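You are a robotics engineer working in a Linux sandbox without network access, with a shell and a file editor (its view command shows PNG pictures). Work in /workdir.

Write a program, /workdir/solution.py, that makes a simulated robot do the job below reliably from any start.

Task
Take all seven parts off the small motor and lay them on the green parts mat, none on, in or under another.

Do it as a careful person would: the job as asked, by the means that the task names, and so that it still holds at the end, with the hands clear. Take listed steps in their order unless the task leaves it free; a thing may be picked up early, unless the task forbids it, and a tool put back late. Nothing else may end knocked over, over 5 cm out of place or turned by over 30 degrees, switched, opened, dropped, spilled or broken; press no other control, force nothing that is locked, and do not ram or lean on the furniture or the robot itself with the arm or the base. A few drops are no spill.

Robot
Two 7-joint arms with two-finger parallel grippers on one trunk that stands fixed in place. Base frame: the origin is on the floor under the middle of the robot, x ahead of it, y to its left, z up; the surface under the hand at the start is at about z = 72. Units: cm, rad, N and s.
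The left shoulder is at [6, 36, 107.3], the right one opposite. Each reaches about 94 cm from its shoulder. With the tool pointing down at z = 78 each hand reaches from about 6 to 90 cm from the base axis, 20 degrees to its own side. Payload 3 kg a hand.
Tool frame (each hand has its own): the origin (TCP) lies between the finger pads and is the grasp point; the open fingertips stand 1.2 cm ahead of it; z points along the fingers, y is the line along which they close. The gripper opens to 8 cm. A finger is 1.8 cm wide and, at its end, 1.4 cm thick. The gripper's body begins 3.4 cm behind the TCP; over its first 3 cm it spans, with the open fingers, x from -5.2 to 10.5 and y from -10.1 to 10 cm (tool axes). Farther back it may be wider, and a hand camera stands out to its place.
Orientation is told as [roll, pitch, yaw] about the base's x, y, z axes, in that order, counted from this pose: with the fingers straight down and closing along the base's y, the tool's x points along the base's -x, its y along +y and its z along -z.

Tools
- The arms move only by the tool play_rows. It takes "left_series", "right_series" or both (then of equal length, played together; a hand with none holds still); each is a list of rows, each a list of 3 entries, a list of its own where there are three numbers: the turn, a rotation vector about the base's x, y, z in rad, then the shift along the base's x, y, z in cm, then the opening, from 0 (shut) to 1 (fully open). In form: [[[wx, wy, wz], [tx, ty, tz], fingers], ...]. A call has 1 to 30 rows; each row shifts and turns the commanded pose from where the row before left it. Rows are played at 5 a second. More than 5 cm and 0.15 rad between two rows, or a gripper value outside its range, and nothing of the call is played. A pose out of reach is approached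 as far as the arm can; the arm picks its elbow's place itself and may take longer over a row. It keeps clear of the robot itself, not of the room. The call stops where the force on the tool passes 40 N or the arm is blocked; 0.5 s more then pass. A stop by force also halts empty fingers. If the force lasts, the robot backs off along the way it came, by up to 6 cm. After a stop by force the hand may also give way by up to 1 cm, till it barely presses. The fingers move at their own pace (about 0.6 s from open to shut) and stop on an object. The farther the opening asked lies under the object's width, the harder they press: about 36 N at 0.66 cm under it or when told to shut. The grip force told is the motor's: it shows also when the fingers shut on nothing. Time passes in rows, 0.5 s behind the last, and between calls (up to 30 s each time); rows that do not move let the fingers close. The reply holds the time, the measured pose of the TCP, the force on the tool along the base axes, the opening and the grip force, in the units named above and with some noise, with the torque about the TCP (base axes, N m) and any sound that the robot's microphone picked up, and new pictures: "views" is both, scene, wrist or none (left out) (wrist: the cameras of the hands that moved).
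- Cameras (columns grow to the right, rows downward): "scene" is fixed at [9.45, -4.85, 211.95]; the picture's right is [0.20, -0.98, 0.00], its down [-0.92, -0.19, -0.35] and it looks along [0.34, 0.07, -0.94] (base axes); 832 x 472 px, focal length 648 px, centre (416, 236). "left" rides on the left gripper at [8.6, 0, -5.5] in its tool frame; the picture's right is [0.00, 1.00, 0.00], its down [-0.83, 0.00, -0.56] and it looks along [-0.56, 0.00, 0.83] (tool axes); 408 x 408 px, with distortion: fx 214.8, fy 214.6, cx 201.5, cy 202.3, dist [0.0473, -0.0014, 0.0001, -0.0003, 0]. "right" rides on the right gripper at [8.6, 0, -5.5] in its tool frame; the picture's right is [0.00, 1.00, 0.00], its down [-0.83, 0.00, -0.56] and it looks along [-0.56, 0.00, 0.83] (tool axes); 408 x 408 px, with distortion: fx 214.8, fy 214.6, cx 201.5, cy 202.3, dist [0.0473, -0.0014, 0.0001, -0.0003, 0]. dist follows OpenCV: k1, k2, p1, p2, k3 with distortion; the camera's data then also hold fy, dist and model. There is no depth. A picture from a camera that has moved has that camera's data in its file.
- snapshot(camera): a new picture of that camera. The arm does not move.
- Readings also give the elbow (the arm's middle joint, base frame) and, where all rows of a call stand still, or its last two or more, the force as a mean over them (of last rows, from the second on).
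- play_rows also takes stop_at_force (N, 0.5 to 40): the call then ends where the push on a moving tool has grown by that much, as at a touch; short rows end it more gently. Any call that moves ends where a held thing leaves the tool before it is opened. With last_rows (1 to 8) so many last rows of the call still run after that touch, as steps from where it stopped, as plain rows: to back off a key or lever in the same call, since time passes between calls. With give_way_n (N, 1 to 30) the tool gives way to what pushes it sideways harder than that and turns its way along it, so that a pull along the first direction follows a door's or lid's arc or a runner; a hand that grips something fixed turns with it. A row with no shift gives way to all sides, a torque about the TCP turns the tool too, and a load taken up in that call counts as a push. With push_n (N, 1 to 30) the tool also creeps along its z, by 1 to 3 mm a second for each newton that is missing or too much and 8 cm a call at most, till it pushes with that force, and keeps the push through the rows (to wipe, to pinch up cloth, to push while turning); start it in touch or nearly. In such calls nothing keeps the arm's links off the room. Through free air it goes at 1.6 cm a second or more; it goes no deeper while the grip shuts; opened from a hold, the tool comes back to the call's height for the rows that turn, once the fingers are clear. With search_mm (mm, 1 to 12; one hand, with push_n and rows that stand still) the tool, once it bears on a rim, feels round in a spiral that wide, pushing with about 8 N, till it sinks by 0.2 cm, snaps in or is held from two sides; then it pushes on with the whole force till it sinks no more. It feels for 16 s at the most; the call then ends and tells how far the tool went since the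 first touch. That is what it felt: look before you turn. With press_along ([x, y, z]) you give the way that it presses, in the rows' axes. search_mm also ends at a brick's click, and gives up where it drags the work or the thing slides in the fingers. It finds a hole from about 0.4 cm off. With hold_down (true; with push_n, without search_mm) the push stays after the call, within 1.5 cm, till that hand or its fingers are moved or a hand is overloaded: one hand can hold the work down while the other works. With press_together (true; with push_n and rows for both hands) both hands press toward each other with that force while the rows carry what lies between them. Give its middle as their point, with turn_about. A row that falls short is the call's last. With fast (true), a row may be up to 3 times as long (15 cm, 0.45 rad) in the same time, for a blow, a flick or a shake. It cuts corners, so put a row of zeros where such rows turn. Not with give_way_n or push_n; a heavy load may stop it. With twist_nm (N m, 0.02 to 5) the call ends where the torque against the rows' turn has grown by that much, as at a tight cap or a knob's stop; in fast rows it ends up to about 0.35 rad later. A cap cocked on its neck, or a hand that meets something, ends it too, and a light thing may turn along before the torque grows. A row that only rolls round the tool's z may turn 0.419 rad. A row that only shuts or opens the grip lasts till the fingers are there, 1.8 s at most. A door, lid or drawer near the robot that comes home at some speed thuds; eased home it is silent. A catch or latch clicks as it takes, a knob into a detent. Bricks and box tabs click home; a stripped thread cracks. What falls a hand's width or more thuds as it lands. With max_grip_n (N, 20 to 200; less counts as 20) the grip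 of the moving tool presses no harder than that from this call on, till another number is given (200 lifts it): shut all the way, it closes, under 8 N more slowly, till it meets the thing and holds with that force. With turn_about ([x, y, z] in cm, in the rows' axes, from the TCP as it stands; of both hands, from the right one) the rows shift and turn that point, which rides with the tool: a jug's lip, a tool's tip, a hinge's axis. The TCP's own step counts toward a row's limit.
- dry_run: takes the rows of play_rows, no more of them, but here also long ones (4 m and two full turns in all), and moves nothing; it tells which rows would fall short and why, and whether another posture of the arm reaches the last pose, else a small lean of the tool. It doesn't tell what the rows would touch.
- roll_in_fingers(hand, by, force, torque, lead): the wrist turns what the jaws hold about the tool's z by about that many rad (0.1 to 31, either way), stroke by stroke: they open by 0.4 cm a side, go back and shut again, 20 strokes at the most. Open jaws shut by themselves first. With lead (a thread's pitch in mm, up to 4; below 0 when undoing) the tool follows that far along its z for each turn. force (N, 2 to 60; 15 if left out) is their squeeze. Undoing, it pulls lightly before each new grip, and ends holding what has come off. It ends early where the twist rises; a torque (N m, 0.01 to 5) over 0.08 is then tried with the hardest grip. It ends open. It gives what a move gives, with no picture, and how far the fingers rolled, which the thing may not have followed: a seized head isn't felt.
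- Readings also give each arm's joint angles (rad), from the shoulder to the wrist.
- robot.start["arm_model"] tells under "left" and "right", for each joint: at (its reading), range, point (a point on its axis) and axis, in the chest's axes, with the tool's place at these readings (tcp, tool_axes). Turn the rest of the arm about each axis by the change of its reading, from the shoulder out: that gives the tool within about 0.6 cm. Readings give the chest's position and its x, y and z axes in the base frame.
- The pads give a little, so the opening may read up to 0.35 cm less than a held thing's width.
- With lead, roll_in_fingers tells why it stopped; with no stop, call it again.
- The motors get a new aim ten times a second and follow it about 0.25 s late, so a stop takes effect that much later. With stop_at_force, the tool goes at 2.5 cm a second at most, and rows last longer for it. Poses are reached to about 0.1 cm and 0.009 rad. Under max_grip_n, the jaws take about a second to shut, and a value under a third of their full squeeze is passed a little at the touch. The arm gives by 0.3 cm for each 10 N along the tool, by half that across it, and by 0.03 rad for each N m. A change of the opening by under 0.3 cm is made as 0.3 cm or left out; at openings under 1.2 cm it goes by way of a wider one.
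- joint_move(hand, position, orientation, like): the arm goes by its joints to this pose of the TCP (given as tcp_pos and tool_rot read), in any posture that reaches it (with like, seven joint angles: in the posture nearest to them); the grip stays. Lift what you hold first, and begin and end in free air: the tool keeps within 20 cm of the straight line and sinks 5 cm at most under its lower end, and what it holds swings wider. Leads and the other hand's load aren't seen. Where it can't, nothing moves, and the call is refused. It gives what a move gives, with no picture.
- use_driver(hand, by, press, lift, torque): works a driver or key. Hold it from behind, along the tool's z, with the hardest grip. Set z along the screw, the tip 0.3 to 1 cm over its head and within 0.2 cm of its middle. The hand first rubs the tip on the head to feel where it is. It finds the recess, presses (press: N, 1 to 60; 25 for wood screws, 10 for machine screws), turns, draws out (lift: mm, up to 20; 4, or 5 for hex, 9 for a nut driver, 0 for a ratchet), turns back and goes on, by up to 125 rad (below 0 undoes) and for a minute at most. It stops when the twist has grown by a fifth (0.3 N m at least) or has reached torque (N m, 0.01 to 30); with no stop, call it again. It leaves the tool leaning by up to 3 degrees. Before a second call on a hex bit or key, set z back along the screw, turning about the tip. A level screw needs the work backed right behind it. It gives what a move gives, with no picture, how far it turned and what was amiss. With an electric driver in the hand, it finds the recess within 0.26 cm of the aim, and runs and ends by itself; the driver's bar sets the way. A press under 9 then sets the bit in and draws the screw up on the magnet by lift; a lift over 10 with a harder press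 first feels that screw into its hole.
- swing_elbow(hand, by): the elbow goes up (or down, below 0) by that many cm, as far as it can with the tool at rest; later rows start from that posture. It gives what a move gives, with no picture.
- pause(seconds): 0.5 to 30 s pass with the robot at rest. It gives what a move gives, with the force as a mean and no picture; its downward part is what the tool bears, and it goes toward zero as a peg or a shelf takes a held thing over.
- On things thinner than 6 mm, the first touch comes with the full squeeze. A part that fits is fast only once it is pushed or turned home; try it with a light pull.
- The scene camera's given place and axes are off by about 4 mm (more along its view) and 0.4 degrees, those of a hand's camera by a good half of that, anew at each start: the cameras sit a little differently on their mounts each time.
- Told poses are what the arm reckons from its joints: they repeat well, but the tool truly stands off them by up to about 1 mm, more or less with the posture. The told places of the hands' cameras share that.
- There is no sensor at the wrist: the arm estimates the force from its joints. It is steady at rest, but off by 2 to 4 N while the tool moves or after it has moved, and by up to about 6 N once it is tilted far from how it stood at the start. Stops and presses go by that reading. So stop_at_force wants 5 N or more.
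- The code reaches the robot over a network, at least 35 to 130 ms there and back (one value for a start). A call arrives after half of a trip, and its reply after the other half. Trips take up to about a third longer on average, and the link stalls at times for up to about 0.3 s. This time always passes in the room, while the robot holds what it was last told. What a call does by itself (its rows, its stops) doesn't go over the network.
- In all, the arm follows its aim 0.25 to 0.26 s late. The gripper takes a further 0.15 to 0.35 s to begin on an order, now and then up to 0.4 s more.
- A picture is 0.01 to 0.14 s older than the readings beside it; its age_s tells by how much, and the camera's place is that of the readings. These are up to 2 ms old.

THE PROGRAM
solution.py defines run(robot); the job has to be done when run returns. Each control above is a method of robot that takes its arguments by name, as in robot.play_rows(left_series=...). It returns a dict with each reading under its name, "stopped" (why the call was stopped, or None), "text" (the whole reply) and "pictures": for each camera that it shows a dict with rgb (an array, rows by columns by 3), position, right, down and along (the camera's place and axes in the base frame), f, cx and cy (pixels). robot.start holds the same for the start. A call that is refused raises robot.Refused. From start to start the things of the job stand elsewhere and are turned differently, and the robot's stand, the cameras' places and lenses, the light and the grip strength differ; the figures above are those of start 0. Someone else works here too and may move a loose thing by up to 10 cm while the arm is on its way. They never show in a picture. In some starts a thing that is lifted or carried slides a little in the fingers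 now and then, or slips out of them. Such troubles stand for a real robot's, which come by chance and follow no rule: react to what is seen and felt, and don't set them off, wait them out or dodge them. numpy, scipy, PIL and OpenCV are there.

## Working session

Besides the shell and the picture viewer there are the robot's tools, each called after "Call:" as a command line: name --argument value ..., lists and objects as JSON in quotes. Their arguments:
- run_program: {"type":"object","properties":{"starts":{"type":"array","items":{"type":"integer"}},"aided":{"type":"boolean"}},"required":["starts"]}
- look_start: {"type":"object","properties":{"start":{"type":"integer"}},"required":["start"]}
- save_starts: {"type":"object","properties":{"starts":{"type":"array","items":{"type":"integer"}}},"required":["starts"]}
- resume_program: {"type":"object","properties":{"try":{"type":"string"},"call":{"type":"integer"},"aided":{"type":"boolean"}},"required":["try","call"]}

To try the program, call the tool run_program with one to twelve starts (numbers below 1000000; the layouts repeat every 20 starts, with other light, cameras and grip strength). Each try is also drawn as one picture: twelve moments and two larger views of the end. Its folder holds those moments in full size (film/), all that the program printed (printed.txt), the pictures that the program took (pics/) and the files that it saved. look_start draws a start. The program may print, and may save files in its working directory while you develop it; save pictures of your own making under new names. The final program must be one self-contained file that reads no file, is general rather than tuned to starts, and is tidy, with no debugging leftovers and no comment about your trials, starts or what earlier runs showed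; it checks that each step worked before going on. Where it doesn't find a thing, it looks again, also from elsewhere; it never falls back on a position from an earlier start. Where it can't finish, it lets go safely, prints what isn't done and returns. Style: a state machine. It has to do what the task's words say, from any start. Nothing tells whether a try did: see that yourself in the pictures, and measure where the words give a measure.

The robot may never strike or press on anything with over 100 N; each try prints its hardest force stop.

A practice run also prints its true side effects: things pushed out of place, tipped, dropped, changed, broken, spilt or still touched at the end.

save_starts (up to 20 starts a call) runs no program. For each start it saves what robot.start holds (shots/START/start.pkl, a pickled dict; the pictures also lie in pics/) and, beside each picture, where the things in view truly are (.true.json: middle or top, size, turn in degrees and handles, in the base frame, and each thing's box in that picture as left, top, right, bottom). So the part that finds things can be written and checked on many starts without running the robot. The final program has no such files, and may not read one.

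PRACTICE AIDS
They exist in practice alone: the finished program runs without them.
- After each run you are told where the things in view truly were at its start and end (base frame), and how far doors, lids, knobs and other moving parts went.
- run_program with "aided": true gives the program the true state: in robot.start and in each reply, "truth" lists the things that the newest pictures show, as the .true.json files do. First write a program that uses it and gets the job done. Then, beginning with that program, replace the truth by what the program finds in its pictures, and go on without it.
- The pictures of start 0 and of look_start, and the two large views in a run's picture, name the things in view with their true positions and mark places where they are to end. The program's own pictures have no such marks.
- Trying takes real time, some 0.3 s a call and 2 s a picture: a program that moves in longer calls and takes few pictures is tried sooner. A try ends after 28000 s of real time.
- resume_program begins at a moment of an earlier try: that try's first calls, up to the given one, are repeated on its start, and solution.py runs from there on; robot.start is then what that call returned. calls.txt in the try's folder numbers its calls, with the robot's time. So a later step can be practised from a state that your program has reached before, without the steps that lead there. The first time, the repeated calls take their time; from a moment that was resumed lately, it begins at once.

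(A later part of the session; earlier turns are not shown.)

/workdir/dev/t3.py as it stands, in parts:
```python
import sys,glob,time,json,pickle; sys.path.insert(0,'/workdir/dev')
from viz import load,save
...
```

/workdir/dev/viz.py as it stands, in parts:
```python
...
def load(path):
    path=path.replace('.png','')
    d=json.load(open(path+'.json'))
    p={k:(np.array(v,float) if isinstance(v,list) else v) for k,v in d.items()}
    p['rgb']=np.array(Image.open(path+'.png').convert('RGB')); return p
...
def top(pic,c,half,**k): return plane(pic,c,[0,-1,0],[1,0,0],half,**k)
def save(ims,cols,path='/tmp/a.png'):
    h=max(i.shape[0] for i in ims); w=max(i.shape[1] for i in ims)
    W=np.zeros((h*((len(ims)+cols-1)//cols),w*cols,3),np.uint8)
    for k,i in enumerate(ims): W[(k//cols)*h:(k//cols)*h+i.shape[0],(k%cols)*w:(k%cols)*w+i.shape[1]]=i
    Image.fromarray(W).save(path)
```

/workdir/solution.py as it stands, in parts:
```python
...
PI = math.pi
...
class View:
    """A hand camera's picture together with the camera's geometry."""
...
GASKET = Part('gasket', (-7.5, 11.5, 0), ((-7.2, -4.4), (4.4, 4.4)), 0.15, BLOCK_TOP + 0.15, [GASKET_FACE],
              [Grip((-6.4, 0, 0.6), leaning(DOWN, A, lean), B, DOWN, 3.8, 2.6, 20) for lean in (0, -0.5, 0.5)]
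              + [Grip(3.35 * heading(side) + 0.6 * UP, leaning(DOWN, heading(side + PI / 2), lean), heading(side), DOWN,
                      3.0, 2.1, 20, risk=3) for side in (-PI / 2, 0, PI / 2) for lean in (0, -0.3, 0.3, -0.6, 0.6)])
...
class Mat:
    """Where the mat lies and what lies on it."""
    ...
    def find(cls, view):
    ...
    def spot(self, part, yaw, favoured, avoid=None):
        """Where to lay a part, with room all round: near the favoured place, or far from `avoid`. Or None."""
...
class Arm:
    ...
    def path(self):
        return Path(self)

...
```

Call:
run_program --starts '[100,101,102,103,104,105,106,107,108,109,110,111]'

```text
start 100: the program ran to its end; ended at 522 s after 206 calls; force stops 0; side effects: none; picture: runs/028_start100/film.png
truly, at the start (base frame, cm): green parts mat top [56.6, -15.5, 72.4], turned -90.0 degrees; copper head gasket middle [57.2, 17.0, 80.1], turned -90.0 degrees; finned head middle [58.6, 17.0, 82.4], turned -90.0 degrees; short cam housing middle [58.6, 17.0, 86.2], turned -90.0 degrees; black head bolt middle [55.4, 20.2, 84.0], turned -90.0 degrees; black head bolt middle [55.4, 13.8, 84.0], turned -90.0 degrees; black head bolt middle [61.8, 20.2, 84.0], turned -90.0 degrees; black head bolt middle [61.8, 13.8, 84.0], turned -90.0 degrees; tee socket wrench middle [55.6, 38.0, 78.0], turned 0.0 degrees; leaflet middle [83.6, 28.7, 85.3], turned -85.0 degrees
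truly, at the end (base frame, cm): green parts mat top [56.6, -15.5, 72.4], turned -90.0 degrees; copper head gasket middle [47.7, -4.1, 72.5], turned -90.0 degrees; finned head middle [63.1, -5.9, 74.6], turned -90.0 degrees; short cam housing middle [46.9, -18.5, 74.0], turned -90.0 degrees; black head bolt middle [63.5, -22.1, 73.0], turned 49.0 degrees; black head bolt middle [57.9, -27.5, 73.0], turned 45.0 degrees; black head bolt middle [66.4, -19.1, 73.0], turned 51.0 degrees; black head bolt middle [60.5, -24.8, 73.0], turned 46.0 degrees
All seven parts lie apart on the mat.

start 101: the program ran to its end; ended at 522 s after 204 calls; force stops 0; side effects: none; picture: runs/028_start101/film.png
truly, at the start (base frame, cm): green parts mat top [61.6, -15.5, 72.4], turned -90.0 degrees; copper head gasket middle [62.2, 17.0, 80.1], turned -90.0 degrees; finned head middle [63.6, 17.0, 82.4], turned -90.0 degrees; short cam housing middle [63.6, 17.0, 86.2], turned -90.0 degrees; black head bolt middle [60.4, 20.2, 84.0], turned -90.0 degrees; black head bolt middle [60.4, 13.8, 84.0], turned -90.0 degrees; black head bolt middle [66.8, 20.2, 84.0], turned -90.0 degrees; black head bolt middle [66.8, 13.8, 84.0], turned -90.0 degrees; tee socket wrench middle [60.6, 38.0, 78.0], turned 0.0 degrees
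truly, at the end (base frame, cm): green parts mat top [61.6, -15.5, 72.4], turned -90.0 degrees; copper head gasket middle [52.8, -4.3, 72.5], turned -89.0 degrees; finned head middle [68.0, -6.2, 74.6], turned -90.0 degrees; short cam housing middle [51.7, -18.8, 74.0], turned -90.0 degrees; black head bolt middle [68.6, -22.4, 73.0], turned 51.0 degrees; black head bolt middle [62.5, -28.2, 73.0], turned 46.0 degrees; black head bolt middle [71.3, -19.2, 73.0], turned 54.0 degrees; black head bolt middle [65.5, -25.2, 73.0], turned 48.0 degrees
All seven parts lie apart on the mat.

start 102: the program ran to its end; ended at 517 s after 201 calls; force stops 0; side effects: none; picture: runs/028_start102/film.png
truly, at the start (base frame, cm): green parts mat top [46.6, -10.5, 72.4], turned -90.0 degrees; copper head gasket middle [47.2, 22.0, 80.1], turned -90.0 degrees; finned head middle [48.6, 22.0, 82.4], turned -90.0 degrees; short cam housing middle [48.6, 22.0, 86.2], turned -90.0 degrees; black head bolt middle [45.4, 25.2, 84.0], turned -90.0 degrees; black head bolt middle [45.4, 18.8, 84.0], turned -90.0 degrees; black head bolt middle [51.8, 25.2, 84.0], turned -90.0 degrees; black head bolt middle [51.8, 18.8, 84.0], turned -90.0 degrees; tee socket wrench middle [45.6, 43.0, 78.0], turned 0.0 degrees; leaflet middle [76.7, 14.0, 85.3], turned -95.0 degrees
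truly, at the end (base frame, cm): green parts mat top [46.6, -10.5, 72.4], turned -90.0 degrees; copper head gasket middle [37.9, 0.8, 72.5], turned -90.0 degrees; finned head middle [53.3, -1.0, 74.6], turned -90.0 degrees; short cam housing middle [37.0, -13.6, 74.0], turned -90.0 degrees; black head bolt middle [53.3, -17.1, 73.0], turned 45.0 degrees; black head bolt middle [47.8, -22.5, 73.0], turned 49.0 degrees; black head bolt middle [56.3, -14.2, 73.0], turned 47.0 degrees; black head bolt middle [50.6, -19.7, 73.0], turned 53.0 degrees
All seven parts lie apart on the mat.

start 103: the program ran to its end; ended at 518 s after 200 calls; force stops 0; side effects: none; picture: runs/028_start103/film.png
truly, at the start (base frame, cm): green parts mat top [51.6, -10.5, 72.4], turned -90.0 degrees; copper head gasket middle [52.2, 22.0, 80.1], turned -90.0 degrees; finned head middle [53.6, 22.0, 82.4], turned -90.0 degrees; short cam housing middle [53.6, 22.0, 86.2], turned -90.0 degrees; black head bolt middle [50.4, 25.2, 84.0], turned -90.0 degrees; black head bolt middle [50.4, 18.8, 84.0], turned -90.0 degrees; black head bolt middle [56.8, 25.2, 84.0], turned -90.0 degrees; black head bolt middle [56.8, 18.8, 84.0], turned -90.0 degrees; tee socket wrench middle [50.6, 43.0, 78.0], turned 0.0 degrees; leaflet middle [77.2, 23.4, 85.3], turned -82.0 degrees
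truly, at the end (base frame, cm): green parts mat top [51.6, -10.5, 72.4], turned -90.0 degrees; copper head gasket middle [42.8, 1.1, 72.5], turned -91.0 degrees; finned head middle [58.1, -0.9, 74.6], turned -90.0 degrees; short cam housing middle [41.8, -13.4, 74.0], turned -90.0 degrees; black head bolt middle [58.1, -16.8, 73.0], turned 48.0 degrees; black head bolt middle [53.1, -22.7, 73.0], turned 43.0 degrees; black head bolt middle [61.3, -14.0, 73.0], turned 50.0 degrees; black head bolt middle [55.5, -19.8, 73.0], turned 45.0 degrees
All seven parts lie apart on the mat.

start 104: the program ran to its end; ended at 522 s after 201 calls; force stops 1, the hardest at 40 N; side effects: none; picture: runs/028_start104/film.png
truly, at the start (base frame, cm): green parts mat top [46.6, -15.5, 72.4], turned -90.0 degrees; copper head gasket middle [47.2, 17.0, 80.1], turned -90.0 degrees; finned head middle [48.6, 17.0, 82.4], turned -90.0 degrees; short cam housing middle [48.6, 17.0, 86.2], turned -90.0 degrees; black head bolt middle [45.4, 20.2, 84.0], turned -90.0 degrees; black head bolt middle [45.4, 13.8, 84.0], turned -90.0 degrees; black head bolt middle [51.8, 20.2, 84.0], turned -90.0 degrees; black head bolt middle [51.8, 13.8, 84.0], turned -90.0 degrees; tee socket wrench middle [45.6, 38.0, 78.0], turned 0.0 degrees; leaflet middle [72.7, 23.1, 85.3], turned -84.0 degrees
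truly, at the end (base frame, cm): green parts mat top [46.6, -15.5, 72.4], turned -90.0 degrees; copper head gasket middle [37.8, -3.9, 72.5], turned -90.0 degrees; finned head middle [53.1, -5.8, 74.6], turned -90.0 degrees; short cam housing middle [37.1, -18.3, 74.0], turned -90.0 degrees; black head bolt middle [53.6, -22.2, 73.0], turned 44.0 degrees; black head bolt middle [48.3, -27.7, 73.0], turned 39.0 degrees; black head bolt middle [56.5, -18.9, 73.0], turned 47.0 degrees; black head bolt middle [50.7, -24.8, 73.0], turned 40.0 degrees
All seven parts lie apart on the mat.

start 105: the program ran to its end; ended at 525 s after 201 calls; force stops 0; side effects: none; picture: runs/028_start105/film.png
truly, at the start (base frame, cm): green parts mat top [46.6, -10.5, 72.4], turned -90.0 degrees; copper head gasket middle [47.2, 22.0, 80.1], turned -90.0 degrees; finned head middle [48.6, 22.0, 82.4], turned -90.0 degrees; short cam housing middle [48.6, 22.0, 86.2], turned -90.0 degrees; black head bolt middle [45.4, 25.2, 84.0], turned -90.0 degrees; black head bolt middle [45.4, 18.8, 84.0], turned -90.0 degrees; black head bolt middle [51.8, 25.2, 84.0], turned -90.0 degrees; black head bolt middle [51.8, 18.8, 84.0], turned -90.0 degrees; tee socket wrench middle [45.6, 43.0, 78.0], turned 0.0 degrees; leaflet middle [73.9, 25.1, 85.3], turned -86.0 degrees
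truly, at the end (base frame, cm): green parts mat top [46.6, -10.5, 72.4], turned -90.0 degrees; copper head gasket middle [37.7, 1.0, 72.5], turned -91.0 degrees; finned head middle [53.2, -0.9, 74.6], turned -90.0 degrees; short cam housing middle [36.8, -13.5, 74.0], turned -90.0 degrees; black head bolt middle [53.4, -16.9, 73.0], turned 46.0 degrees; black head bolt middle [47.4, -22.5, 73.0], turned 38.0 degrees; black head bolt middle [56.5, -13.9, 73.0], turned 50.0 degrees; black head bolt middle [50.6, -19.6, 73.0], turned 43.0 degrees
All seven parts lie apart on the mat.

start 106: the program ran to its end; ended at 515 s after 202 calls; force stops 1, the hardest at 40 N; side effects: none; picture: runs/028_start106/film.png
truly, at the start (base frame, cm): green parts mat top [46.6, -10.5, 72.4], turned -90.0 degrees; copper head gasket middle [47.2, 22.0, 80.1], turned -90.0 degrees; finned head middle [48.6, 22.0, 82.4], turned -90.0 degrees; short cam housing middle [48.6, 22.0, 86.2], turned -90.0 degrees; black head bolt middle [45.4, 25.2, 84.0], turned -90.0 degrees; black head bolt middle [45.4, 18.8, 84.0], turned -90.0 degrees; black head bolt middle [51.8, 25.2, 84.0], turned -90.0 degrees; black head bolt middle [51.8, 18.8, 84.0], turned -90.0 degrees; tee socket wrench middle [45.6, 43.0, 78.0], turned 0.0 degrees; leaflet middle [72.4, 30.6, 85.3], turned -103.0 degrees
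truly, at the end (base frame, cm): green parts mat top [46.6, -10.5, 72.4], turned -90.0 degrees; copper head gasket middle [37.7, 1.0, 72.5], turned -91.0 degrees; finned head middle [53.0, -1.1, 74.6], turned -90.0 degrees; short cam housing middle [36.8, -13.6, 74.0], turned -90.0 degrees; black head bolt middle [53.1, -16.9, 73.0], turned 46.0 degrees; black head bolt middle [47.7, -22.8, 73.0], turned 39.0 degrees; black head bolt middle [56.2, -14.1, 73.0], turned 49.0 degrees; black head bolt middle [50.4, -19.7, 73.0], turned 43.0 degrees
All seven parts lie apart on the mat.

start 107: the program ran to its end; ended at 514 s after 204 calls; force stops 0; side effects: none; picture: runs/028_start107/film.png
truly, at the start (base frame, cm): green parts mat top [51.6, -15.5, 72.4], turned -90.0 degrees; copper head gasket middle [52.2, 17.0, 80.1], turned -90.0 degrees; finned head middle [53.6, 17.0, 82.4], turned -90.0 degrees; short cam housing middle [53.6, 17.0, 86.2], turned -90.0 degrees; black head bolt middle [50.4, 20.2, 84.0], turned -90.0 degrees; black head bolt middle [50.4, 13.8, 84.0], turned -90.0 degrees; black head bolt middle [56.8, 20.2, 84.0], turned -90.0 degrees; black head bolt middle [56.8, 13.8, 84.0], turned -90.0 degrees; tee socket wrench middle [50.6, 38.0, 78.0], turned 0.0 degrees; leaflet middle [82.7, 18.7, 85.3], turned -93.0 degrees
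truly, at the end (base frame, cm): green parts mat top [51.6, -15.5, 72.4], turned -90.0 degrees; copper head gasket middle [42.7, -4.2, 72.5], turned -90.0 degrees; finned head middle [58.0, -6.1, 74.6], turned -90.0 degrees; short cam housing middle [41.8, -18.5, 74.0], turned -90.0 degrees; black head bolt middle [58.3, -22.3, 73.0], turned 46.0 degrees; black head bolt middle [52.7, -28.2, 73.0], turned 40.0 degrees; black head bolt middle [61.1, -19.2, 73.0], turned 50.0 degrees; black head bolt middle [55.5, -25.1, 73.0], turned 42.0 degrees
All seven parts lie apart on the mat.

start 108: the program ran to its end; ended at 526 s after 211 calls; force stops 1, the hardest at 40 N; side effects: none; picture: runs/028_start108/film.png
truly, at the start (base frame, cm): green parts mat top [56.6, -20.5, 72.4], turned -90.0 degrees; copper head gasket middle [57.2, 12.0, 80.1], turned -90.0 degrees; finned head middle [58.6, 12.0, 82.4], turned -90.0 degrees; short cam housing middle [58.6, 12.0, 86.2], turned -90.0 degrees; black head bolt middle [55.4, 15.2, 84.0], turned -90.0 degrees; black head bolt middle [55.4, 8.8, 84.0], turned -90.0 degrees; black head bolt middle [61.8, 15.2, 84.0], turned -90.0 degrees; black head bolt middle [61.8, 8.8, 84.0], turned -90.0 degrees; tee socket wrench middle [55.6, 33.0, 78.0], turned 0.0 degrees
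truly, at the end (base frame, cm): green parts mat top [56.6, -20.5, 72.4], turned -90.0 degrees; copper head gasket middle [47.8, -9.2, 72.5], turned -90.0 degrees; finned head middle [63.0, -11.1, 74.6], turned -90.0 degrees; short cam housing middle [46.9, -23.7, 74.0], turned -90.0 degrees; black head bolt middle [63.5, -27.1, 73.0], turned 47.0 degrees; black head bolt middle [57.5, -33.2, 73.0], turned 40.0 degrees; black head bolt middle [66.5, -24.3, 73.0], turned 49.0 degrees; black head bolt middle [60.6, -29.9, 73.0], turned 44.0 degrees
All seven parts lie apart on the mat.

start 109: the simulator could not run this start; take another

start 110: the program ran to its end; ended at 525 s after 204 calls; force stops 2, the hardest at 40 N; side effects: none; picture: runs/028_start110/film.png
truly, at the start (base frame, cm): green parts mat top [46.6, -25.5, 72.4], turned -90.0 degrees; copper head gasket middle [47.2, 7.0, 80.1], turned -90.0 degrees; finned head middle [48.6, 7.0, 82.4], turned -90.0 degrees; short cam housing middle [48.6, 7.0, 86.2], turned -90.0 degrees; black head bolt middle [45.4, 10.2, 84.0], turned -90.0 degrees; black head bolt middle [45.4, 3.8, 84.0], turned -90.0 degrees; black head bolt middle [51.8, 10.2, 84.0], turned -90.0 degrees; black head bolt middle [51.8, 3.8, 84.0], turned -90.0 degrees; tee socket wrench middle [45.6, 28.0, 78.0], turned 0.0 degrees; leaflet middle [74.5, 12.5, 85.3], turned -79.0 degrees
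truly, at the end (base frame, cm): green parts mat top [46.6, -25.5, 72.4], turned -90.0 degrees; copper head gasket middle [37.6, -14.0, 72.5], turned -90.0 degrees; finned head middle [52.9, -16.0, 74.6], turned -90.0 degrees; short cam housing middle [36.8, -28.5, 74.0], turned -90.0 degrees; black head bolt middle [53.4, -31.9, 73.0], turned 39.0 degrees; black head bolt middle [47.6, -37.6, 73.0], turned 33.0 degrees; black head bolt middle [56.3, -29.0, 73.0], turned 43.0 degrees; black head bolt middle [50.5, -34.8, 73.0], turned 36.0 degrees
All seven parts lie apart on the mat.

start 111: the program ran to its end; ended at 621 s after 314 calls; force stops 0; side effects: none; picture: runs/028_start111/film.png
truly, at the start (base frame, cm): green parts mat top [51.6, -10.5, 72.4], turned -90.0 degrees; copper head gasket middle [52.2, 22.0, 80.1], turned -90.0 degrees; finned head middle [53.6, 22.0, 82.4], turned -90.0 degrees; short cam housing middle [53.6, 22.0, 86.2], turned -90.0 degrees; black head bolt middle [50.4, 25.2, 84.0], turned -90.0 degrees; black head bolt middle [50.4, 18.8, 84.0], turned -90.0 degrees; black head bolt middle [56.8, 25.2, 84.0], turned -90.0 degrees; black head bolt middle [56.8, 18.8, 84.0], turned -90.0 degrees; tee socket wrench middle [50.6, 43.0, 78.0], turned 0.0 degrees; leaflet middle [82.8, 13.0, 85.3], turned -94.0 degrees
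truly, at the end (base frame, cm): green parts mat top [51.6, -10.5, 72.4], turned -90.0 degrees; copper head gasket middle [52.2, 22.2, 80.1], turned -91.0 degrees; finned head middle [50.8, 0.7, 74.6], turned 64.0 degrees; short cam housing middle [41.5, -15.9, 74.0], turned -89.0 degrees; black head bolt middle [58.0, -17.2, 73.0], turned 48.0 degrees; black head bolt middle [52.4, -22.9, 73.0], turned 43.0 degrees; black head bolt middle [60.9, -14.2, 73.0], turned 52.0 degrees; black head bolt middle [55.2, -20.0, 73.0], turned 45.0 degrees; tee socket wrench middle [50.6, 43.0, 78.0], turned 0.0 degrees; leaflet middle [82.8, 13.0, 85.3], turned -94.0 degrees
Trouble with the finned head: stopped in row 9 (left hand): the held thing left the tool; the commanded pose is now the measured one
Trouble with the gasket: there is no room for it on the mat
Trouble with the gasket: there is no room for it on the mat
Trouble with the gasket: there is no room for it on the mat
Not done. Not lying by itself on the mat: gasket
```

```bash
cd /workdir; ls runs/028_start111 runs/028_start111/pics | head -80; tail -130 runs/028_start111/calls.txt | cut -c1-150 | head -70
```

```text
runs/028_start111:
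calls.txt
film
film.png
pics
printed.txt
solution.py

runs/028_start111/pics:
000_left.json
000_left.png
000_right.json
000_right.png
000_scene.json
000_scene.png
004_left.json
004_left.png
007_left.json
007_left.png
010_left.json
010_left.png
012_left.json
012_left.png
058_left.json
058_left.png
060_left.json
060_left.png
063_left.json
063_left.png
104_left.json
104_left.png
107_left.json
107_left.png
109_left.json
109_left.png
148_left.json
148_left.png
150_left.json
150_left.png
152_left.json
152_left.png
189_left.json
189_left.png
191_left.json
191_left.png
193_left.json
193_left.png
206_left.json
206_left.png
209_left.json
209_left.png
211_left.json
211_left.png
223_left.json
223_left.png
225_left.json
225_left.png
227_left.json
227_left.png
230_left.json
230_left.png
233_left.json
233_left.png
248_left.json
248_left.png
251_left.json
251_left.png
253_left.json
253_left.png
255_left.json
255_left.png
259_left.json
259_left.png
261_left.json
261_left.png
263_left.json
263_left.png
266_left.json
266_left.png
279_left.json
185 488.3 s snapshot
186 489.7 s play_rows
187 489.8 s snapshot
188 492.2 s play_rows
189 493.2 s play_rows
190 493.2 s snapshot
191 496.0 s play_rows
192 497.6 s joint_move
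193 497.7 s snapshot
194 498.0 s dry_run
195 498.0 s dry_run
196 498.1 s dry_run
197 498.2 s dry_run
198 498.3 s dry_run
199 498.4 s dry_run
200 498.5 s dry_run
201 498.6 s dry_run
202 498.6 s dry_run
203 498.7 s dry_run
204 498.8 s dry_run
205 498.9 s dry_run
206 502.1 s play_rows
207 502.2 s snapshot
208 504.1 s play_rows
209 505.7 s joint_move
210 505.8 s snapshot
211 507.8 s play_rows
212 507.8 s snapshot
213 509.9 s play_rows
214 509.9 s snapshot
215 527.1 s play_rows
216 528.3 s play_rows
217 528.4 s snapshot
218 530.4 s play_rows
219 530.5 s snapshot
220 532.5 s play_rows
221 532.5 s snapshot
222 534.5 s play_rows
223 536.2 s joint_move
224 536.3 s snapshot
225 544.1 s dry_run
226 544.2 s dry_run
227 548.2 s play_rows
228 549.8 s play_rows
229 552.8 s play_rows
230 553.9 s play_rows
231 555.5 s play_rows
232 557.7 s play_rows
233 559.2 s play_rows
234 560.1 s play_rows
235 565.1 s play_rows
236 565.2 s snapshot
237 566.8 s play_rows
238 566.9 s snapshot
239 568.4 s play_rows
240 568.5 s snapshot
241 570.9 s play_rows
242 571.9 s play_rows
243 572.0 s snapshot
244 574.8 s play_rows
245 576.4 s joint_move
246 576.5 s snapshot
247 576.7 s dry_run
248 576.8 s dry_run
249 576.9 s dry_run
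250 577.0 s dry_run
251 577.1 s dry_run
252 577.2 s dry_run
253 577.2 s dry_run
254 577.4 s dry_run
```

View /workdir/runs/028_start111/film.png

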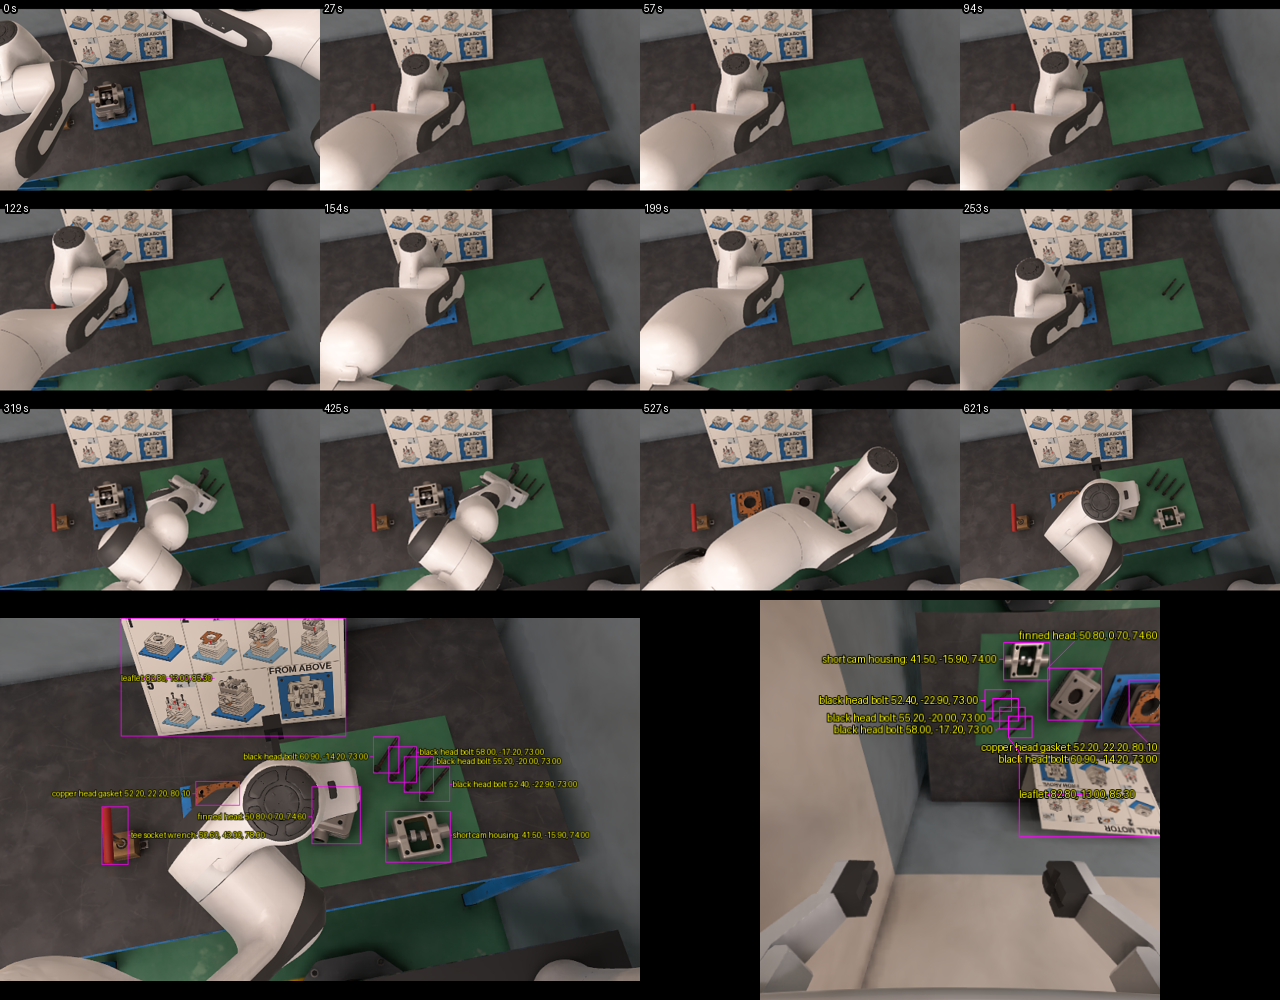

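```bash
cd /workdir; for d in runs/028*; do echo $d $(stat -c %y $d/calls.txt | cut -c1-19) $(stat -c %y $d/pics/000_left.png | cut -c1-19); done; for d in runs/027_start5[23] runs/026* runs/025*0; do echo $d $(stat -c %y $d/calls.txt | cut -c1-19); done; ls runs/028_start111/pics/*.png | tail -32 | tr '\n' ' '; cat runs/028_start111/pics/227_left.json; cat dev/viz.py | head -40
```

```text
runs/028_start100 1970-01-01 00:00:00 1970-01-01 00:00:00
runs/028_start101 1970-01-01 00:00:00 1970-01-01 00:00:00
runs/028_start102 1970-01-01 00:00:00 1970-01-01 00:00:00
runs/028_start103 1970-01-01 00:00:00 1970-01-01 00:00:00
runs/028_start104 1970-01-01 00:00:00 1970-01-01 00:00:00
runs/028_start105 1970-01-01 00:00:00 1970-01-01 00:00:00
runs/028_start106 1970-01-01 00:00:00 1970-01-01 00:00:00
runs/028_start107 1970-01-01 00:00:00 1970-01-01 00:00:00
runs/028_start108 1970-01-01 00:00:00 1970-01-01 00:00:00
runs/028_start109 1970-01-01 00:00:00
runs/028_start110 1970-01-01 00:00:00 1970-01-01 00:00:00
runs/028_start111 1970-01-01 00:00:00 1970-01-01 00:00:00
runs/027_start52 1970-01-01 00:00:00
runs/027_start53 1970-01-01 00:00:00
runs/026_start39 1970-01-01 00:00:00
runs/025_start50 1970-01-01 00:00:00
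runs/028_start111/pics/211_left.png runs/028_start111/pics/223_left.png runs/028_start111/pics/225_left.png runs/028_start111/pics/227_left.png runs/028_start111/pics/230_left.png runs/028_start111/pics/233_left.png runs/028_start111/pics/248_left.png runs/028_start111/pics/251_left.png runs/028_start111/pics/253_left.png runs/028_start111/pics/255_left.png runs/028_start111/pics/259_left.png runs/028_start111/pics/261_left.png runs/028_start111/pics/263_left.png runs/028_start111/pics/266_left.png runs/028_start111/pics/279_left.png runs/028_start111/pics/281_left.png runs/028_start111/pics/283_left.png runs/028_start111/pics/286_left.png runs/028_start111/pics/289_left.png runs/028_start111/pics/305_left.png runs/028_start111/pics/308_left.png runs/028_start111/pics/310_left.png runs/028_start111/pics/313_left.png runs/028_start111/pics/315_left.png runs/028_start111/pics/330_left.png runs/028_start111/pics/332_left.png runs/028_start111/pics/334_left.png runs/028_start111/pics/337_left.png runs/028_start111/pics/339_left.png runs/028_start111/pics/355_left.png runs/028_start111/pics/357_left.png runs/028_start111/pics/359_left.png {"position": [50.59, 8.91, 112.38], "right": [0.002, -1.0, -0.0076], "down": [-0.9726, -0.0037, 0.2328], "along": [-0.2328, 0.007, -0.9725], "f": 214.8, "cx": 201.5, "cy": 202.3, "fy": 214.6, "dist": [0.0473, -0.0014, 0.0001, -0.0003, 0], "model": "radial", "age_s": 0.024}import json, numpy as np, cv2
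from PIL import Image
def load(path):
    path=path.replace('.png','')
    d=json.load(open(path+'.json'))
    p={k:(np.array(v,float) if isinstance(v,list) else v) for k,v in d.items()}
    p['rgb']=np.array(Image.open(path+'.png').convert('RGB')); return p
def project(pic,P):
    P=np.asarray(P,float); d=P-pic['position']
    z=d@pic['along']; z=np.where(z>1e-3,z,1e-3)
    x=d@pic['right']/z; y=d@pic['down']/z
    if 'dist' in pic:
        k1,k2,p1,p2,k3=pic['dist']; r2=np.minimum(x*x+y*y,4); s=1+k1*r2+k2*r2**2+k3*r2**3
        x,y=x*s+2*p1*x*y+p2*(r2+2*x*x),y*s+p1*(r2+2*y*y)+2*p2*x*y
    return np.stack([pic['f']*x+pic['cx'],pic.get('fy',pic['f'])*y+pic['cy']],-1)
def plane(pic,o,u,v,half,res=50,grid=1,gain=1.0):
    # picture of plane through o: right=u, up=v
    if np.isscalar(half): half=(half,half)
    nx,ny=int(2*half[0]*res),int(2*half[1]*res)
    a,b=np.meshgrid((np.arange(nx)+.5)/res-half[0],half[1]-(np.arange(ny)+.5)/res)
    P=np.array(o,float)+a[...,None]*np.array(u,float)+b[...,None]*np.array(v,float)
    uv=project(pic,P).astype(np.float32)
    im=cv2.remap(pic['rgb'],uv[...,0],uv[...,1],cv2.INTER_CUBIC)
    im=np.clip(255*(im/255.)**(1/gain),0,255).astype(np.uint8)
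    if grid:
        ov=im.copy()
        for k in range(-int(half[0]),int(half[0])+1,grid):
            x=int((k+half[0])*res); cv2.line(ov,(x,0),(x,ny),(0,255,255) if k else (255,255,0),1)
        for k in range(-int(half[1]),int(half[1])+1,grid):
            y=int((half[1]-k)*res); cv2.line(ov,(0,y),(nx,y),(0,255,255) if k else (255,255,0),1)
        im=cv2.addWeighted(im,.7,ov,.3,0)
        for k in range(-int(half[0]),int(half[0])+1,grid):
            cv2.putText(im,str(k),(int((k+half[0])*res)+2,12),0,.4,(255,255,0),1)
        for k in range(-int(half[1]),int(half[1])+1,grid):
            cv2.putText(im,str(k),(2,int((half[1]-k)*res)-2),0,.4,(255,255,0),1)
    return im
def top(pic,c,half,**k): return plane(pic,c,[0,-1,0],[1,0,0],half,**k)
def save(ims,cols,path='/tmp/a.png'):
    h=max(i.shape[0] for i in ims); w=max(i.shape[1] for i in ims)
    W=np.zeros((h*((len(ims)+cols-1)//cols),w*cols,3),np.uint8)stat: cannot statx 'runs/028_start109/calls.txt': No such file or directory
```

```bash
cd /workdir; cat > /tmp/r1.py <<'E'
import sys; sys.path[:0]=['/workdir','/workdir/dev']
from solution import *
import viz
np.set_printoptions(precision=1,suppress=True)
ims=[]
for grp in (['227','230','233'],['227'],['279','281','283'],['279']):
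    ps=[viz.load(f'runs/028_start111/pics/{n}_left') for n in grp]
    print([p['position'] for p in ps])
    m=Mat.find(View(ps[0]))
    print(grp,[( [q.name for q in p.parts],p.middle,round(p.mask.sum()*.04)) for p in m.patches], m.pose.place,m.pose.yaw)
    if len(grp)==1:
        print([m.spot(GASKET,y,GASKET.slot) for y in (0,PI/2,PI,-PI/2)])
        im=np.uint8(255*m.covered[...,None]*np.ones(3)); im[m.margin<0]=90
        ims.append(cv2.resize(im,(402,402))); ims.append(viz.top(ps[0],m.pose.place,20,res=10,grid=0))
viz.save(ims,4)
E
python /tmp/r1.py; ls -la --time-style=full-iso runs | tail -5; ls runs/028_start109 -R | head -20
```

```text
[array([ 50.6,   8.9, 112.4]), array([61.1, 26.1, 95.7]), array([46.2, 17.9, 95.6])]
['227', '230', '233'] [(['bolt'], array([ 60.2, -13.9,  72.4]), 9), (['bolt'], array([ 57.4, -16.9,  72.4]), 9), (['bolt'], array([ 54.6, -19.7,  72.4]), 10), ([], array([ 57.4, -26.4,  72.4]), 104), (['cam housing'], array([ 40.9, -14.8,  72.4]), 114), (['finned head'], array([50.6, -0.1, 72.4]), 167)] [ 51.3 -10.5  72.4] 0.0
[array([ 50.6,   8.9, 112.4])]
['227'] [(['bolt'], array([ 60.2, -13.9,  72.4]), 9), (['bolt'], array([ 57.4, -16.9,  72.4]), 9), (['bolt'], array([ 54.6, -19.7,  72.4]), 10), ([], array([ 57.4, -26.4,  72.4]), 104), (['cam housing'], array([ 40.9, -14.8,  72.4]), 114), (['finned head'], array([50.6, -0.1, 72.4]), 167)] [ 51.3 -10.5  72.4] 0.0
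[None, None, None, None]
[array([ 51.2,  -3.7, 116.3]), array([ 58.6,   0.9, 112.4]), array([ 50.6,   8.9, 112.2])]
['279', '281', '283'] [(['bolt'], array([ 60.2, -13.9,  72.4]), 8), (['bolt'], array([ 51.7, -22.5,  72.4]), 9), (['bolt'], array([ 57.4, -17. ,  72.4]), 9), (['bolt'], array([ 54.6, -19.8,  72.4]), 9), (['cam housing'], array([ 40.9, -16.7,  72.4]), 109), ([], array([50.5,  0.8, 72.4]), 162)] [ 51.2 -10.6  72.4] 0.0
[array([ 51.2,  -3.7, 116.3])]
['279'] [(['bolt'], array([ 60.2, -13.9,  72.4]), 8), (['bolt'], array([ 51.7, -22.5,  72.4]), 9), (['bolt'], array([ 57.4, -17. ,  72.4]), 9), (['bolt'], array([ 54.6, -19.8,  72.4]), 9), (['cam housing'], array([ 40.9, -16.7,  72.4]), 109), ([], array([50.5,  0.8, 72.4]), 162)] [ 51.2 -10.6  72.4] 0.0
[None, None, None, None]
drwxr-xr-x  4 agent agent 4096 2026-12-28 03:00:19.816619789 +0000 028_start107
drwxr-xr-x  4 agent agent 4096 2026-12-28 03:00:44.664620837 +0000 028_start108
drwxr-xr-x  4 agent agent 4096 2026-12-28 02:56:33.748610254 +0000 028_start109
drwxr-xr-x  4 agent agent 4096 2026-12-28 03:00:40.508620662 +0000 028_start110
drwxr-xr-x  4 agent agent 4096 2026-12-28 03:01:24.884622533 +0000 028_start111
runs/028_start109:
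pics
printed.txt
solution.py

runs/028_start109/pics:
000_left.json
000_left.png
000_right.json
000_right.png
000_scene.json
000_scene.png
004_left.json
004_left.png
007_left.json
007_left.png
010_left.json
010_left.png
012_left.json
012_left.png
```

View /tmp/a.png

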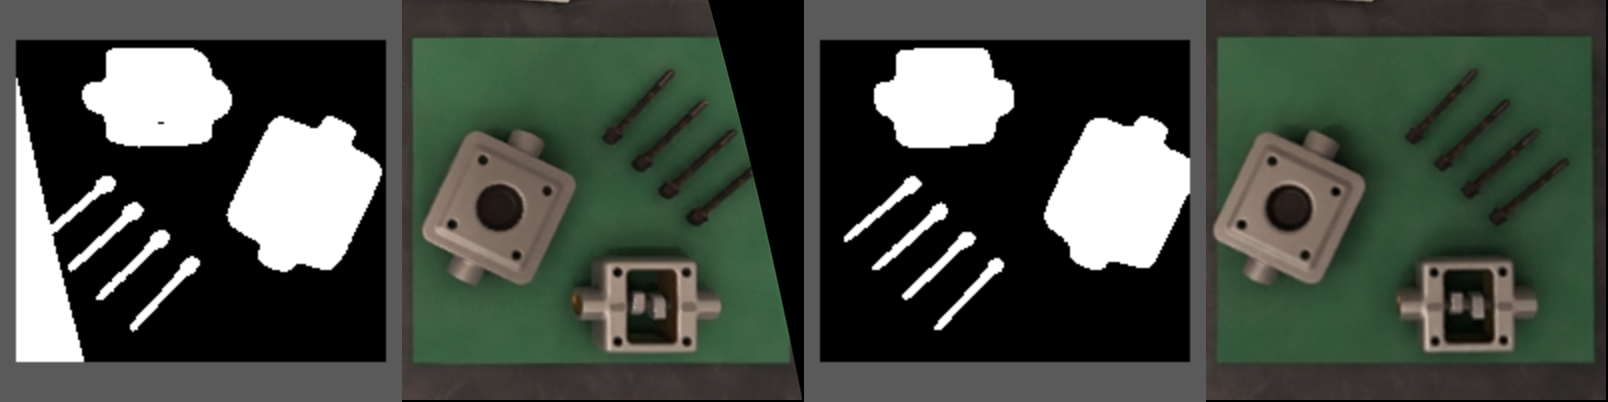

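```bash
cd /workdir; for d in runs/*; do [ -f $d/calls.txt ] || { echo $d $(stat -c %y $d | cut -c1-19); ls $d $d/pics | tr '\n' ' '; echo; cat $d/printed.txt | tail -3; tail -3 $d/log.txt 2>/dev/null; }; done; ls runs | wc -l; for n in 020 021 022 023 024 025 026 027 028; do stat -c '%y %n' runs/${n}_* | sort | sed -n '1p;$p' | cut -c1-19,36-; done
```

```text
runs/008_start8 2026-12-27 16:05:30
runs/008_start8: film film.png log.txt pics printed.txt solution.py  runs/008_start8/pics: 000_left.json 000_left.png 000_right.json 000_right.png 000_scene.json 000_scene.png 
Refused: 1.00125 is not a number from 0 to 1
R0 [ 62.  -22.9 112.1] [0. 0. 0.] q [0.15, 0.05, 0.09, 1.87, -0.0, 1.22, 0.23] elbow [15.6, -33.91, 138.4] 
runs/024_start29 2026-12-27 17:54:44
runs/024_start29: log.txt pics printed.txt solution.py  runs/024_start29/pics: 000_left.json 000_left.png 000_right.json 000_right.png 000_scene.json 000_scene.png 004_left.json 004_left.png 007_left.json 007_left.png 010_left.json 010_left.png 012_left.json 012_left.png 060_left.json 060_left.png 062_left.json 062_left.png 065_left.json 065_left.png 
Trouble with the bolt: the hand fell short
Trouble with the bolt: the hand fell short
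Trouble with the bolt: the hand fell short
== back_off bolt
  [80005] t=74963.3 l play_1 p=[ 35.05  -8.25 101.09] a=[-0.    0.46  2.15] w=8.0 F=[-6.  3.  8.] q367=[-0.55 -0.57 -0.24] 
== check_mat bolt
runs/028_start109 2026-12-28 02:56:33
runs/028_start109: pics printed.txt solution.py  runs/028_start109/pics: 000_left.json 000_left.png 000_right.json 000_right.png 000_scene.json 000_scene.png 004_left.json 004_left.png 007_left.json 007_left.png 010_left.json 010_left.png 012_left.json 012_left.png 063_left.json 063_left.png 065_left.json 065_left.png 068_left.json 068_left.png 
Trouble with the bolt: the hand fell short
Trouble with the bolt: the hand fell short
Trouble with the bolt: the hand fell short
88
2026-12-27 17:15:09 runs/020_start25
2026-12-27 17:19:16 runs/020_start22
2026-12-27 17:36:05 runs/021_start25
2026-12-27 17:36:05 runs/021_start25
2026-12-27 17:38:23 runs/022_start22
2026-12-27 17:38:23 runs/022_start22
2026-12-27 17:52:39 runs/023_start20
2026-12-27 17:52:39 runs/023_start20
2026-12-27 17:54:44 runs/024_start29
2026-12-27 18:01:23 runs/024_start39
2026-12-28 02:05:40 runs/025_start45
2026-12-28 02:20:45 runs/025_start49
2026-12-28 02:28:37 runs/026_start39
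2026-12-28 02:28:37 runs/026_start39
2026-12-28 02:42:01 runs/027_start59
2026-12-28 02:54:49 runs/027_start60
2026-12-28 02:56:33 runs/028_start109
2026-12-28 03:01:24 runs/028_start111
```

```bash
cd /workdir; head -c 30000 runs/024_start29/log.txt | cut -c1-210 | grep -v TRUE | sed -n '1,24p;52,100p'; head -5 runs/028_start109/printed.txt; wc -l runs/028_start109/printed.txt
```

```text
== prepare bolt
  [1] t=3.2 r play_13 p=[ 48.   -35.92 145.39] a=[ 0. -0.  0.] w=8.0 F=[ 0. -1.  1.] q367=[-0.14  2.09  0.02] 
== find_work bolt
  [2] t=7.8 l play_20 p=[ 45.91   5.12 113.83] a=[ 0.    0.36 -3.14] w=8.0 F=[-0. -1. -0.] q367=[ 0.24  0.87 -2.33] 
  [3] snap left
    match 0.81 [43.72 16.91 87.4 ] yaw -0.2 tilt 0 0.1s
== check_mat bolt
  [4] t=10.0 l play_6 p=[ 35.43  -8.53 108.25] a=[-0.    0.36  3.14] w=8.0 F=[0. 0. 0.] q367=[ 0.5   0.86 -1.9 ] 
  [5] t=11.2 l joint0 p=[ 35.39  -8.5  108.27] a=[0.   0.36 3.14] w=8.0 F=[ 0. -1. -1.] q367=[ 0.38  0.87 -1.89] 
  [6] snap left
    missing [ 41.67 -15.62  72.4 ] yaw -0.4 tilt 0 [] 0.0s
== find_bolt bolt
  [7] t=14.0 l play_9 p=[43.72 16.91 97.76] a=[-0.    0.   -2.82] w=8.0 F=[-0. -1. -0.] q367=[-0.09  0.78 -2.33] 
  [8] snap left
  [9] t=17.0 l play_11 p=[43.73 16.93 97.81] a=[-0.   -0.    0.32] w=8.0 F=[-0. -0.  0.] q367=[0.28 0.78 0.71] 
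  [10] snap left
    match 0.82 [43.52 16.9  87.4 ] yaw 0.1 tilt 0 0.0s
    match 0.80 [43.79 17.05 87.27] yaw -0.0 tilt 0 0.0s
== unscrew bolt
  [11] t=21.2 l play_13 p=[40.49 13.74 97.03] a=[0.   0.   3.14] w=2.58 F=[0. 0. 1.] q367=[-0.11  0.75 -2.54] 
  [12] t=22.3 l play_2 p=[40.42 13.76 91.83] a=[0.   0.   3.14] w=2.58 F=[ 0. -0.  1.] q367=[-0.12  0.59 -2.55] 
  [13] t=24.1 l play_6 p=[40.43 13.76 89.25] a=[0.   0.   3.14] w=2.58 F=[-1. -0.  0.] q367=[-0.12  0.51 -2.56] 
  [14] t=25.3 l play_14 p=[40.57 13.79 89.32] a=[0.   0.   3.14] w=1.22 F=[-1.  0. -0.] q367=[-0.12  0.51 -2.56]  STOP=stopped in row 1 (left hand): the force on the tool passed its limit at 40 N (the readings 
  [15] t=26.7 l play_2 p=[40.57 13.79 89.32] a=[0.   0.   3.14] w=2.6 F=[-1. -0. -0.] q367=[-0.12  0.51 -2.56] 
  [41] t=114.2 l play_2 p=[ 40.54 -24.09  77.88] a=[-0.    0.7   2.09] w=2.76 F=[ 0. -2. -2.] q367=[-0.47 -0.44 -2.25] 
== check_mat bolt
  [42] t=118.9 l play_17 p=[ 35.58  -8.62 108.13] a=[0.   0.36 3.14] w=8.0 F=[ 0. -1.  1.] q367=[ 0.92  0.83 -2.  ] 
  [43] t=120.8 l joint0 p=[ 35.58  -8.6  108.14] a=[0.01 0.36 3.14] w=8.0 F=[-0.  0. -0.] q367=[ 0.3   0.86 -1.88] 
  [44] snap left
    missing [ 41.57 -15.68  72.4 ] yaw 0.0 tilt 0 [('bolt', [42.3, -27.9], 10)] 0.0s
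== find_bolt bolt
  [45] t=123.6 l play_9 p=[43.64 16.97 97.79] a=[ 0.   -0.   -2.83] w=8.0 F=[-0.  1. -1.] q367=[-0.1   0.78 -2.33] 
  [46] snap left
  [47] t=126.5 l play_11 p=[43.63 16.99 97.81] a=[-0.   -0.01  0.32] w=8.0 F=[ 0.  0. -0.] q367=[0.28 0.78 0.71] 
  [48] snap left
    match 0.79 [43.64 16.98 87.82] yaw 0.2 tilt 0 0.0s
    match 0.76 [43.68 16.98 87.68] yaw -0.5 tilt 0 0.0s
== unscrew bolt
  [49] t=130.6 l play_13 p=[46.9  13.79 97.02] a=[-0.01  0.    3.14] w=2.65 F=[ 0. -0. -1.] q367=[ 0.13  0.77 -2.65] 
  [50] t=131.6 l play_2 p=[46.79 13.75 91.77] a=[0.   0.   3.14] w=2.65 F=[-1.  0.  2.] q367=[ 0.13  0.62 -2.65] 
  [51] t=133.3 l play_5 p=[46.84 13.74 89.3 ] a=[0.   0.   3.14] w=2.65 F=[ 1. -0.  1.] q367=[ 0.13  0.55 -2.63] 
  [52] t=137.3 l play_14 p=[46.78 13.73 89.4 ] a=[0.01 0.   1.04] w=1.22 F=[ -2.  -0. -10.] q367=[-0.02  0.56  1.54] 
  [53] t=140.9 l play_13 p=[46.91 13.71 89.44] a=[0.   0.   3.13] w=2.6 F=[ 0.  0. -0.] q367=[ 0.2   0.56 -2.63] 
  [54] t=144.8 l play_14 p=[46.76 13.69 89.51] a=[ 0.01 -0.    1.06] w=1.22 F=[ 0. -4. -8.] q367=[0.04 0.57 1.56] 
  [55] t=148.8 l play_13 p=[46.91 13.7  89.48] a=[0.   0.   3.13] w=2.6 F=[0. 1. 0.] q367=[ 0.25  0.56 -2.63] 
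  [56] t=152.6 l play_14 p=[46.76 13.69 89.56] a=[0.01 0.   1.05] w=1.22 F=[ -1.  -3. -10.] q367=[0.08 0.57 1.56] 
  [57] t=156.2 l play_13 p=[46.86 13.74 89.55] a=[0.   0.   3.13] w=2.6 F=[ 0. -1. -0.] q367=[ 0.28  0.56 -2.63] 
  [58] t=160.1 l play_14 p=[46.79 13.72 89.62] a=[0.01 0.   1.05] w=1.22 F=[ -2.   0. -11.] q367=[0.12 0.57 1.56] 
  [59] t=163.7 l play_13 p=[46.9  13.7  89.66] a=[ 0.   -0.    3.13] w=2.6 F=[ 0. -1.  0.] q367=[ 0.31  0.57 -2.63] 
  [60] t=167.6 l play_14 p=[46.78 13.71 89.72] a=[0.01 0.   1.06] w=1.22 F=[  0.  -3. -10.] q367=[0.14 0.58 1.57] 
  [61] t=171.2 l play_13 p=[46.92 13.74 89.7 ] a=[ 0.01 -0.    3.12] w=2.6 F=[ 0. -0. -1.] q367=[ 0.32  0.57 -2.64] 
  [62] t=175.0 l play_14 p=[46.76 13.68 89.78] a=[0.01 0.   1.06] w=1.22 F=[  0.  -3. -10.] q367=[0.15 0.58 1.57] 
  [63] t=178.7 l play_13 p=[46.9  13.69 89.82] a=[0.   0.   3.13] w=2.6 F=[ 0. -1.  0.] q367=[ 0.33  0.57 -2.63] 
  [64] t=182.5 l play_14 p=[46.77 13.67 89.86] a=[ 0.01 -0.    1.06] w=1.22 F=[ 0. -5. -9.] q367=[0.17 0.58 1.57] 
  [65] t=186.2 l play_13 p=[46.85 13.7  89.88] a=[0.01 0.   3.13] w=2.6 F=[ 0.  0. -1.] q367=[ 0.34  0.57 -2.64] 
  [66] t=190.0 l play_14 p=[46.77 13.7  89.96] a=[ 0.01 -0.    1.06] w=1.22 F=[  1.  -4. -10.] q367=[0.17 0.59 1.57] 
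  [67] t=193.8 l play_13 p=[46.89 13.72 89.96] a=[0.   0.   3.13] w=2.6 F=[ 1. -1.  0.] q367=[ 0.34  0.57 -2.63] 
  [68] t=197.7 l play_14 p=[46.77 13.71 90.03] a=[0.01 0.   1.06] w=1.22 F=[ -0.  -5. -10.] q367=[0.18 0.59 1.57] 
  [69] t=201.1 l play_13 p=[46.88 13.73 90.05] a=[ 0.01 -0.    3.12] w=2.6 F=[ 0. -1. -0.] q367=[ 0.34  0.57 -2.65] 
  [70] t=205.1 l play_14 p=[46.87 13.77 90.52] a=[0.   0.   1.05] w=1.22 F=[ 0. -0. -1.] q367=[0.19 0.59 1.56] 
== draw_bolt bolt
  [71] t=208.7 l play_13 p=[46.85 13.67 90.12] a=[0.   0.   3.13] w=2.92 F=[ 0. -0. -1.] q367=[ 0.34  0.58 -2.62] 
  [72] t=210.5 l play_3 p=[46.85 13.81 89.38] a=[ 0.    0.   -3.14] w=1.54 F=[-1. -1.  1.] q367=[ 0.33  0.56 -2.61] 
  [73] t=211.7 l play_3 p=[46.82 13.81 90.83] a=[ 0.    0.   -3.14] w=1.54 F=[-0.  0. -1.] q367=[ 0.34  0.6  -2.63] 
  [74] t=213.2 l play_4 p=[ 46.79  13.87 100.34] a=[ 0.   -0.   -3.14] w=1.54 F=[ 1.  0. -2.] q367=[ 0.32  0.86 -2.69] 
== lay_bolt bolt
  [75] t=218.9 l play_25 p=[ 43.26 -21.44  74.25] a=[0.01 0.7  2.15] w=1.54 F=[-1. -1.  1.] q367=[ 0.35  0.12 -1.09] 
  [76] t=220.4 l play_4 p=[ 43.15 -21.43  73.93] a=[0.01 0.7  2.15] w=1.54 F=[-1. -2. -0.] q367=[ 0.35  0.13 -1.08]  STOP=stopped in row 4 (left hand): the force on the tool changed by as much as was asked; the
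  [77] t=221.8 l play_2 p=[ 43.22 -21.36  77.95] a=[0.01 0.7  2.15] w=2.85 F=[-1. -2. -2.] q367=[ 0.3   0.08 -1.12] 
== check_mat bolt
  [78] t=225.8 l play_17 p=[ 41.59 -18.81  99.1 ] a=[0.01 0.57 2.15] w=8.0 F=[-1. -2.  0.] q367=[-0.27 -0.57 -0.23] 
   TROUBLE the hand fell short
== back_off bolt
Trouble with the bolt: the hand fell short
Trouble with the bolt: the hand fell short
Trouble with the bolt: the hand fell short
Trouble with the bolt: the hand fell short
Trouble with the bolt: the hand fell short
44952 runs/028_start109/printed.txt
```

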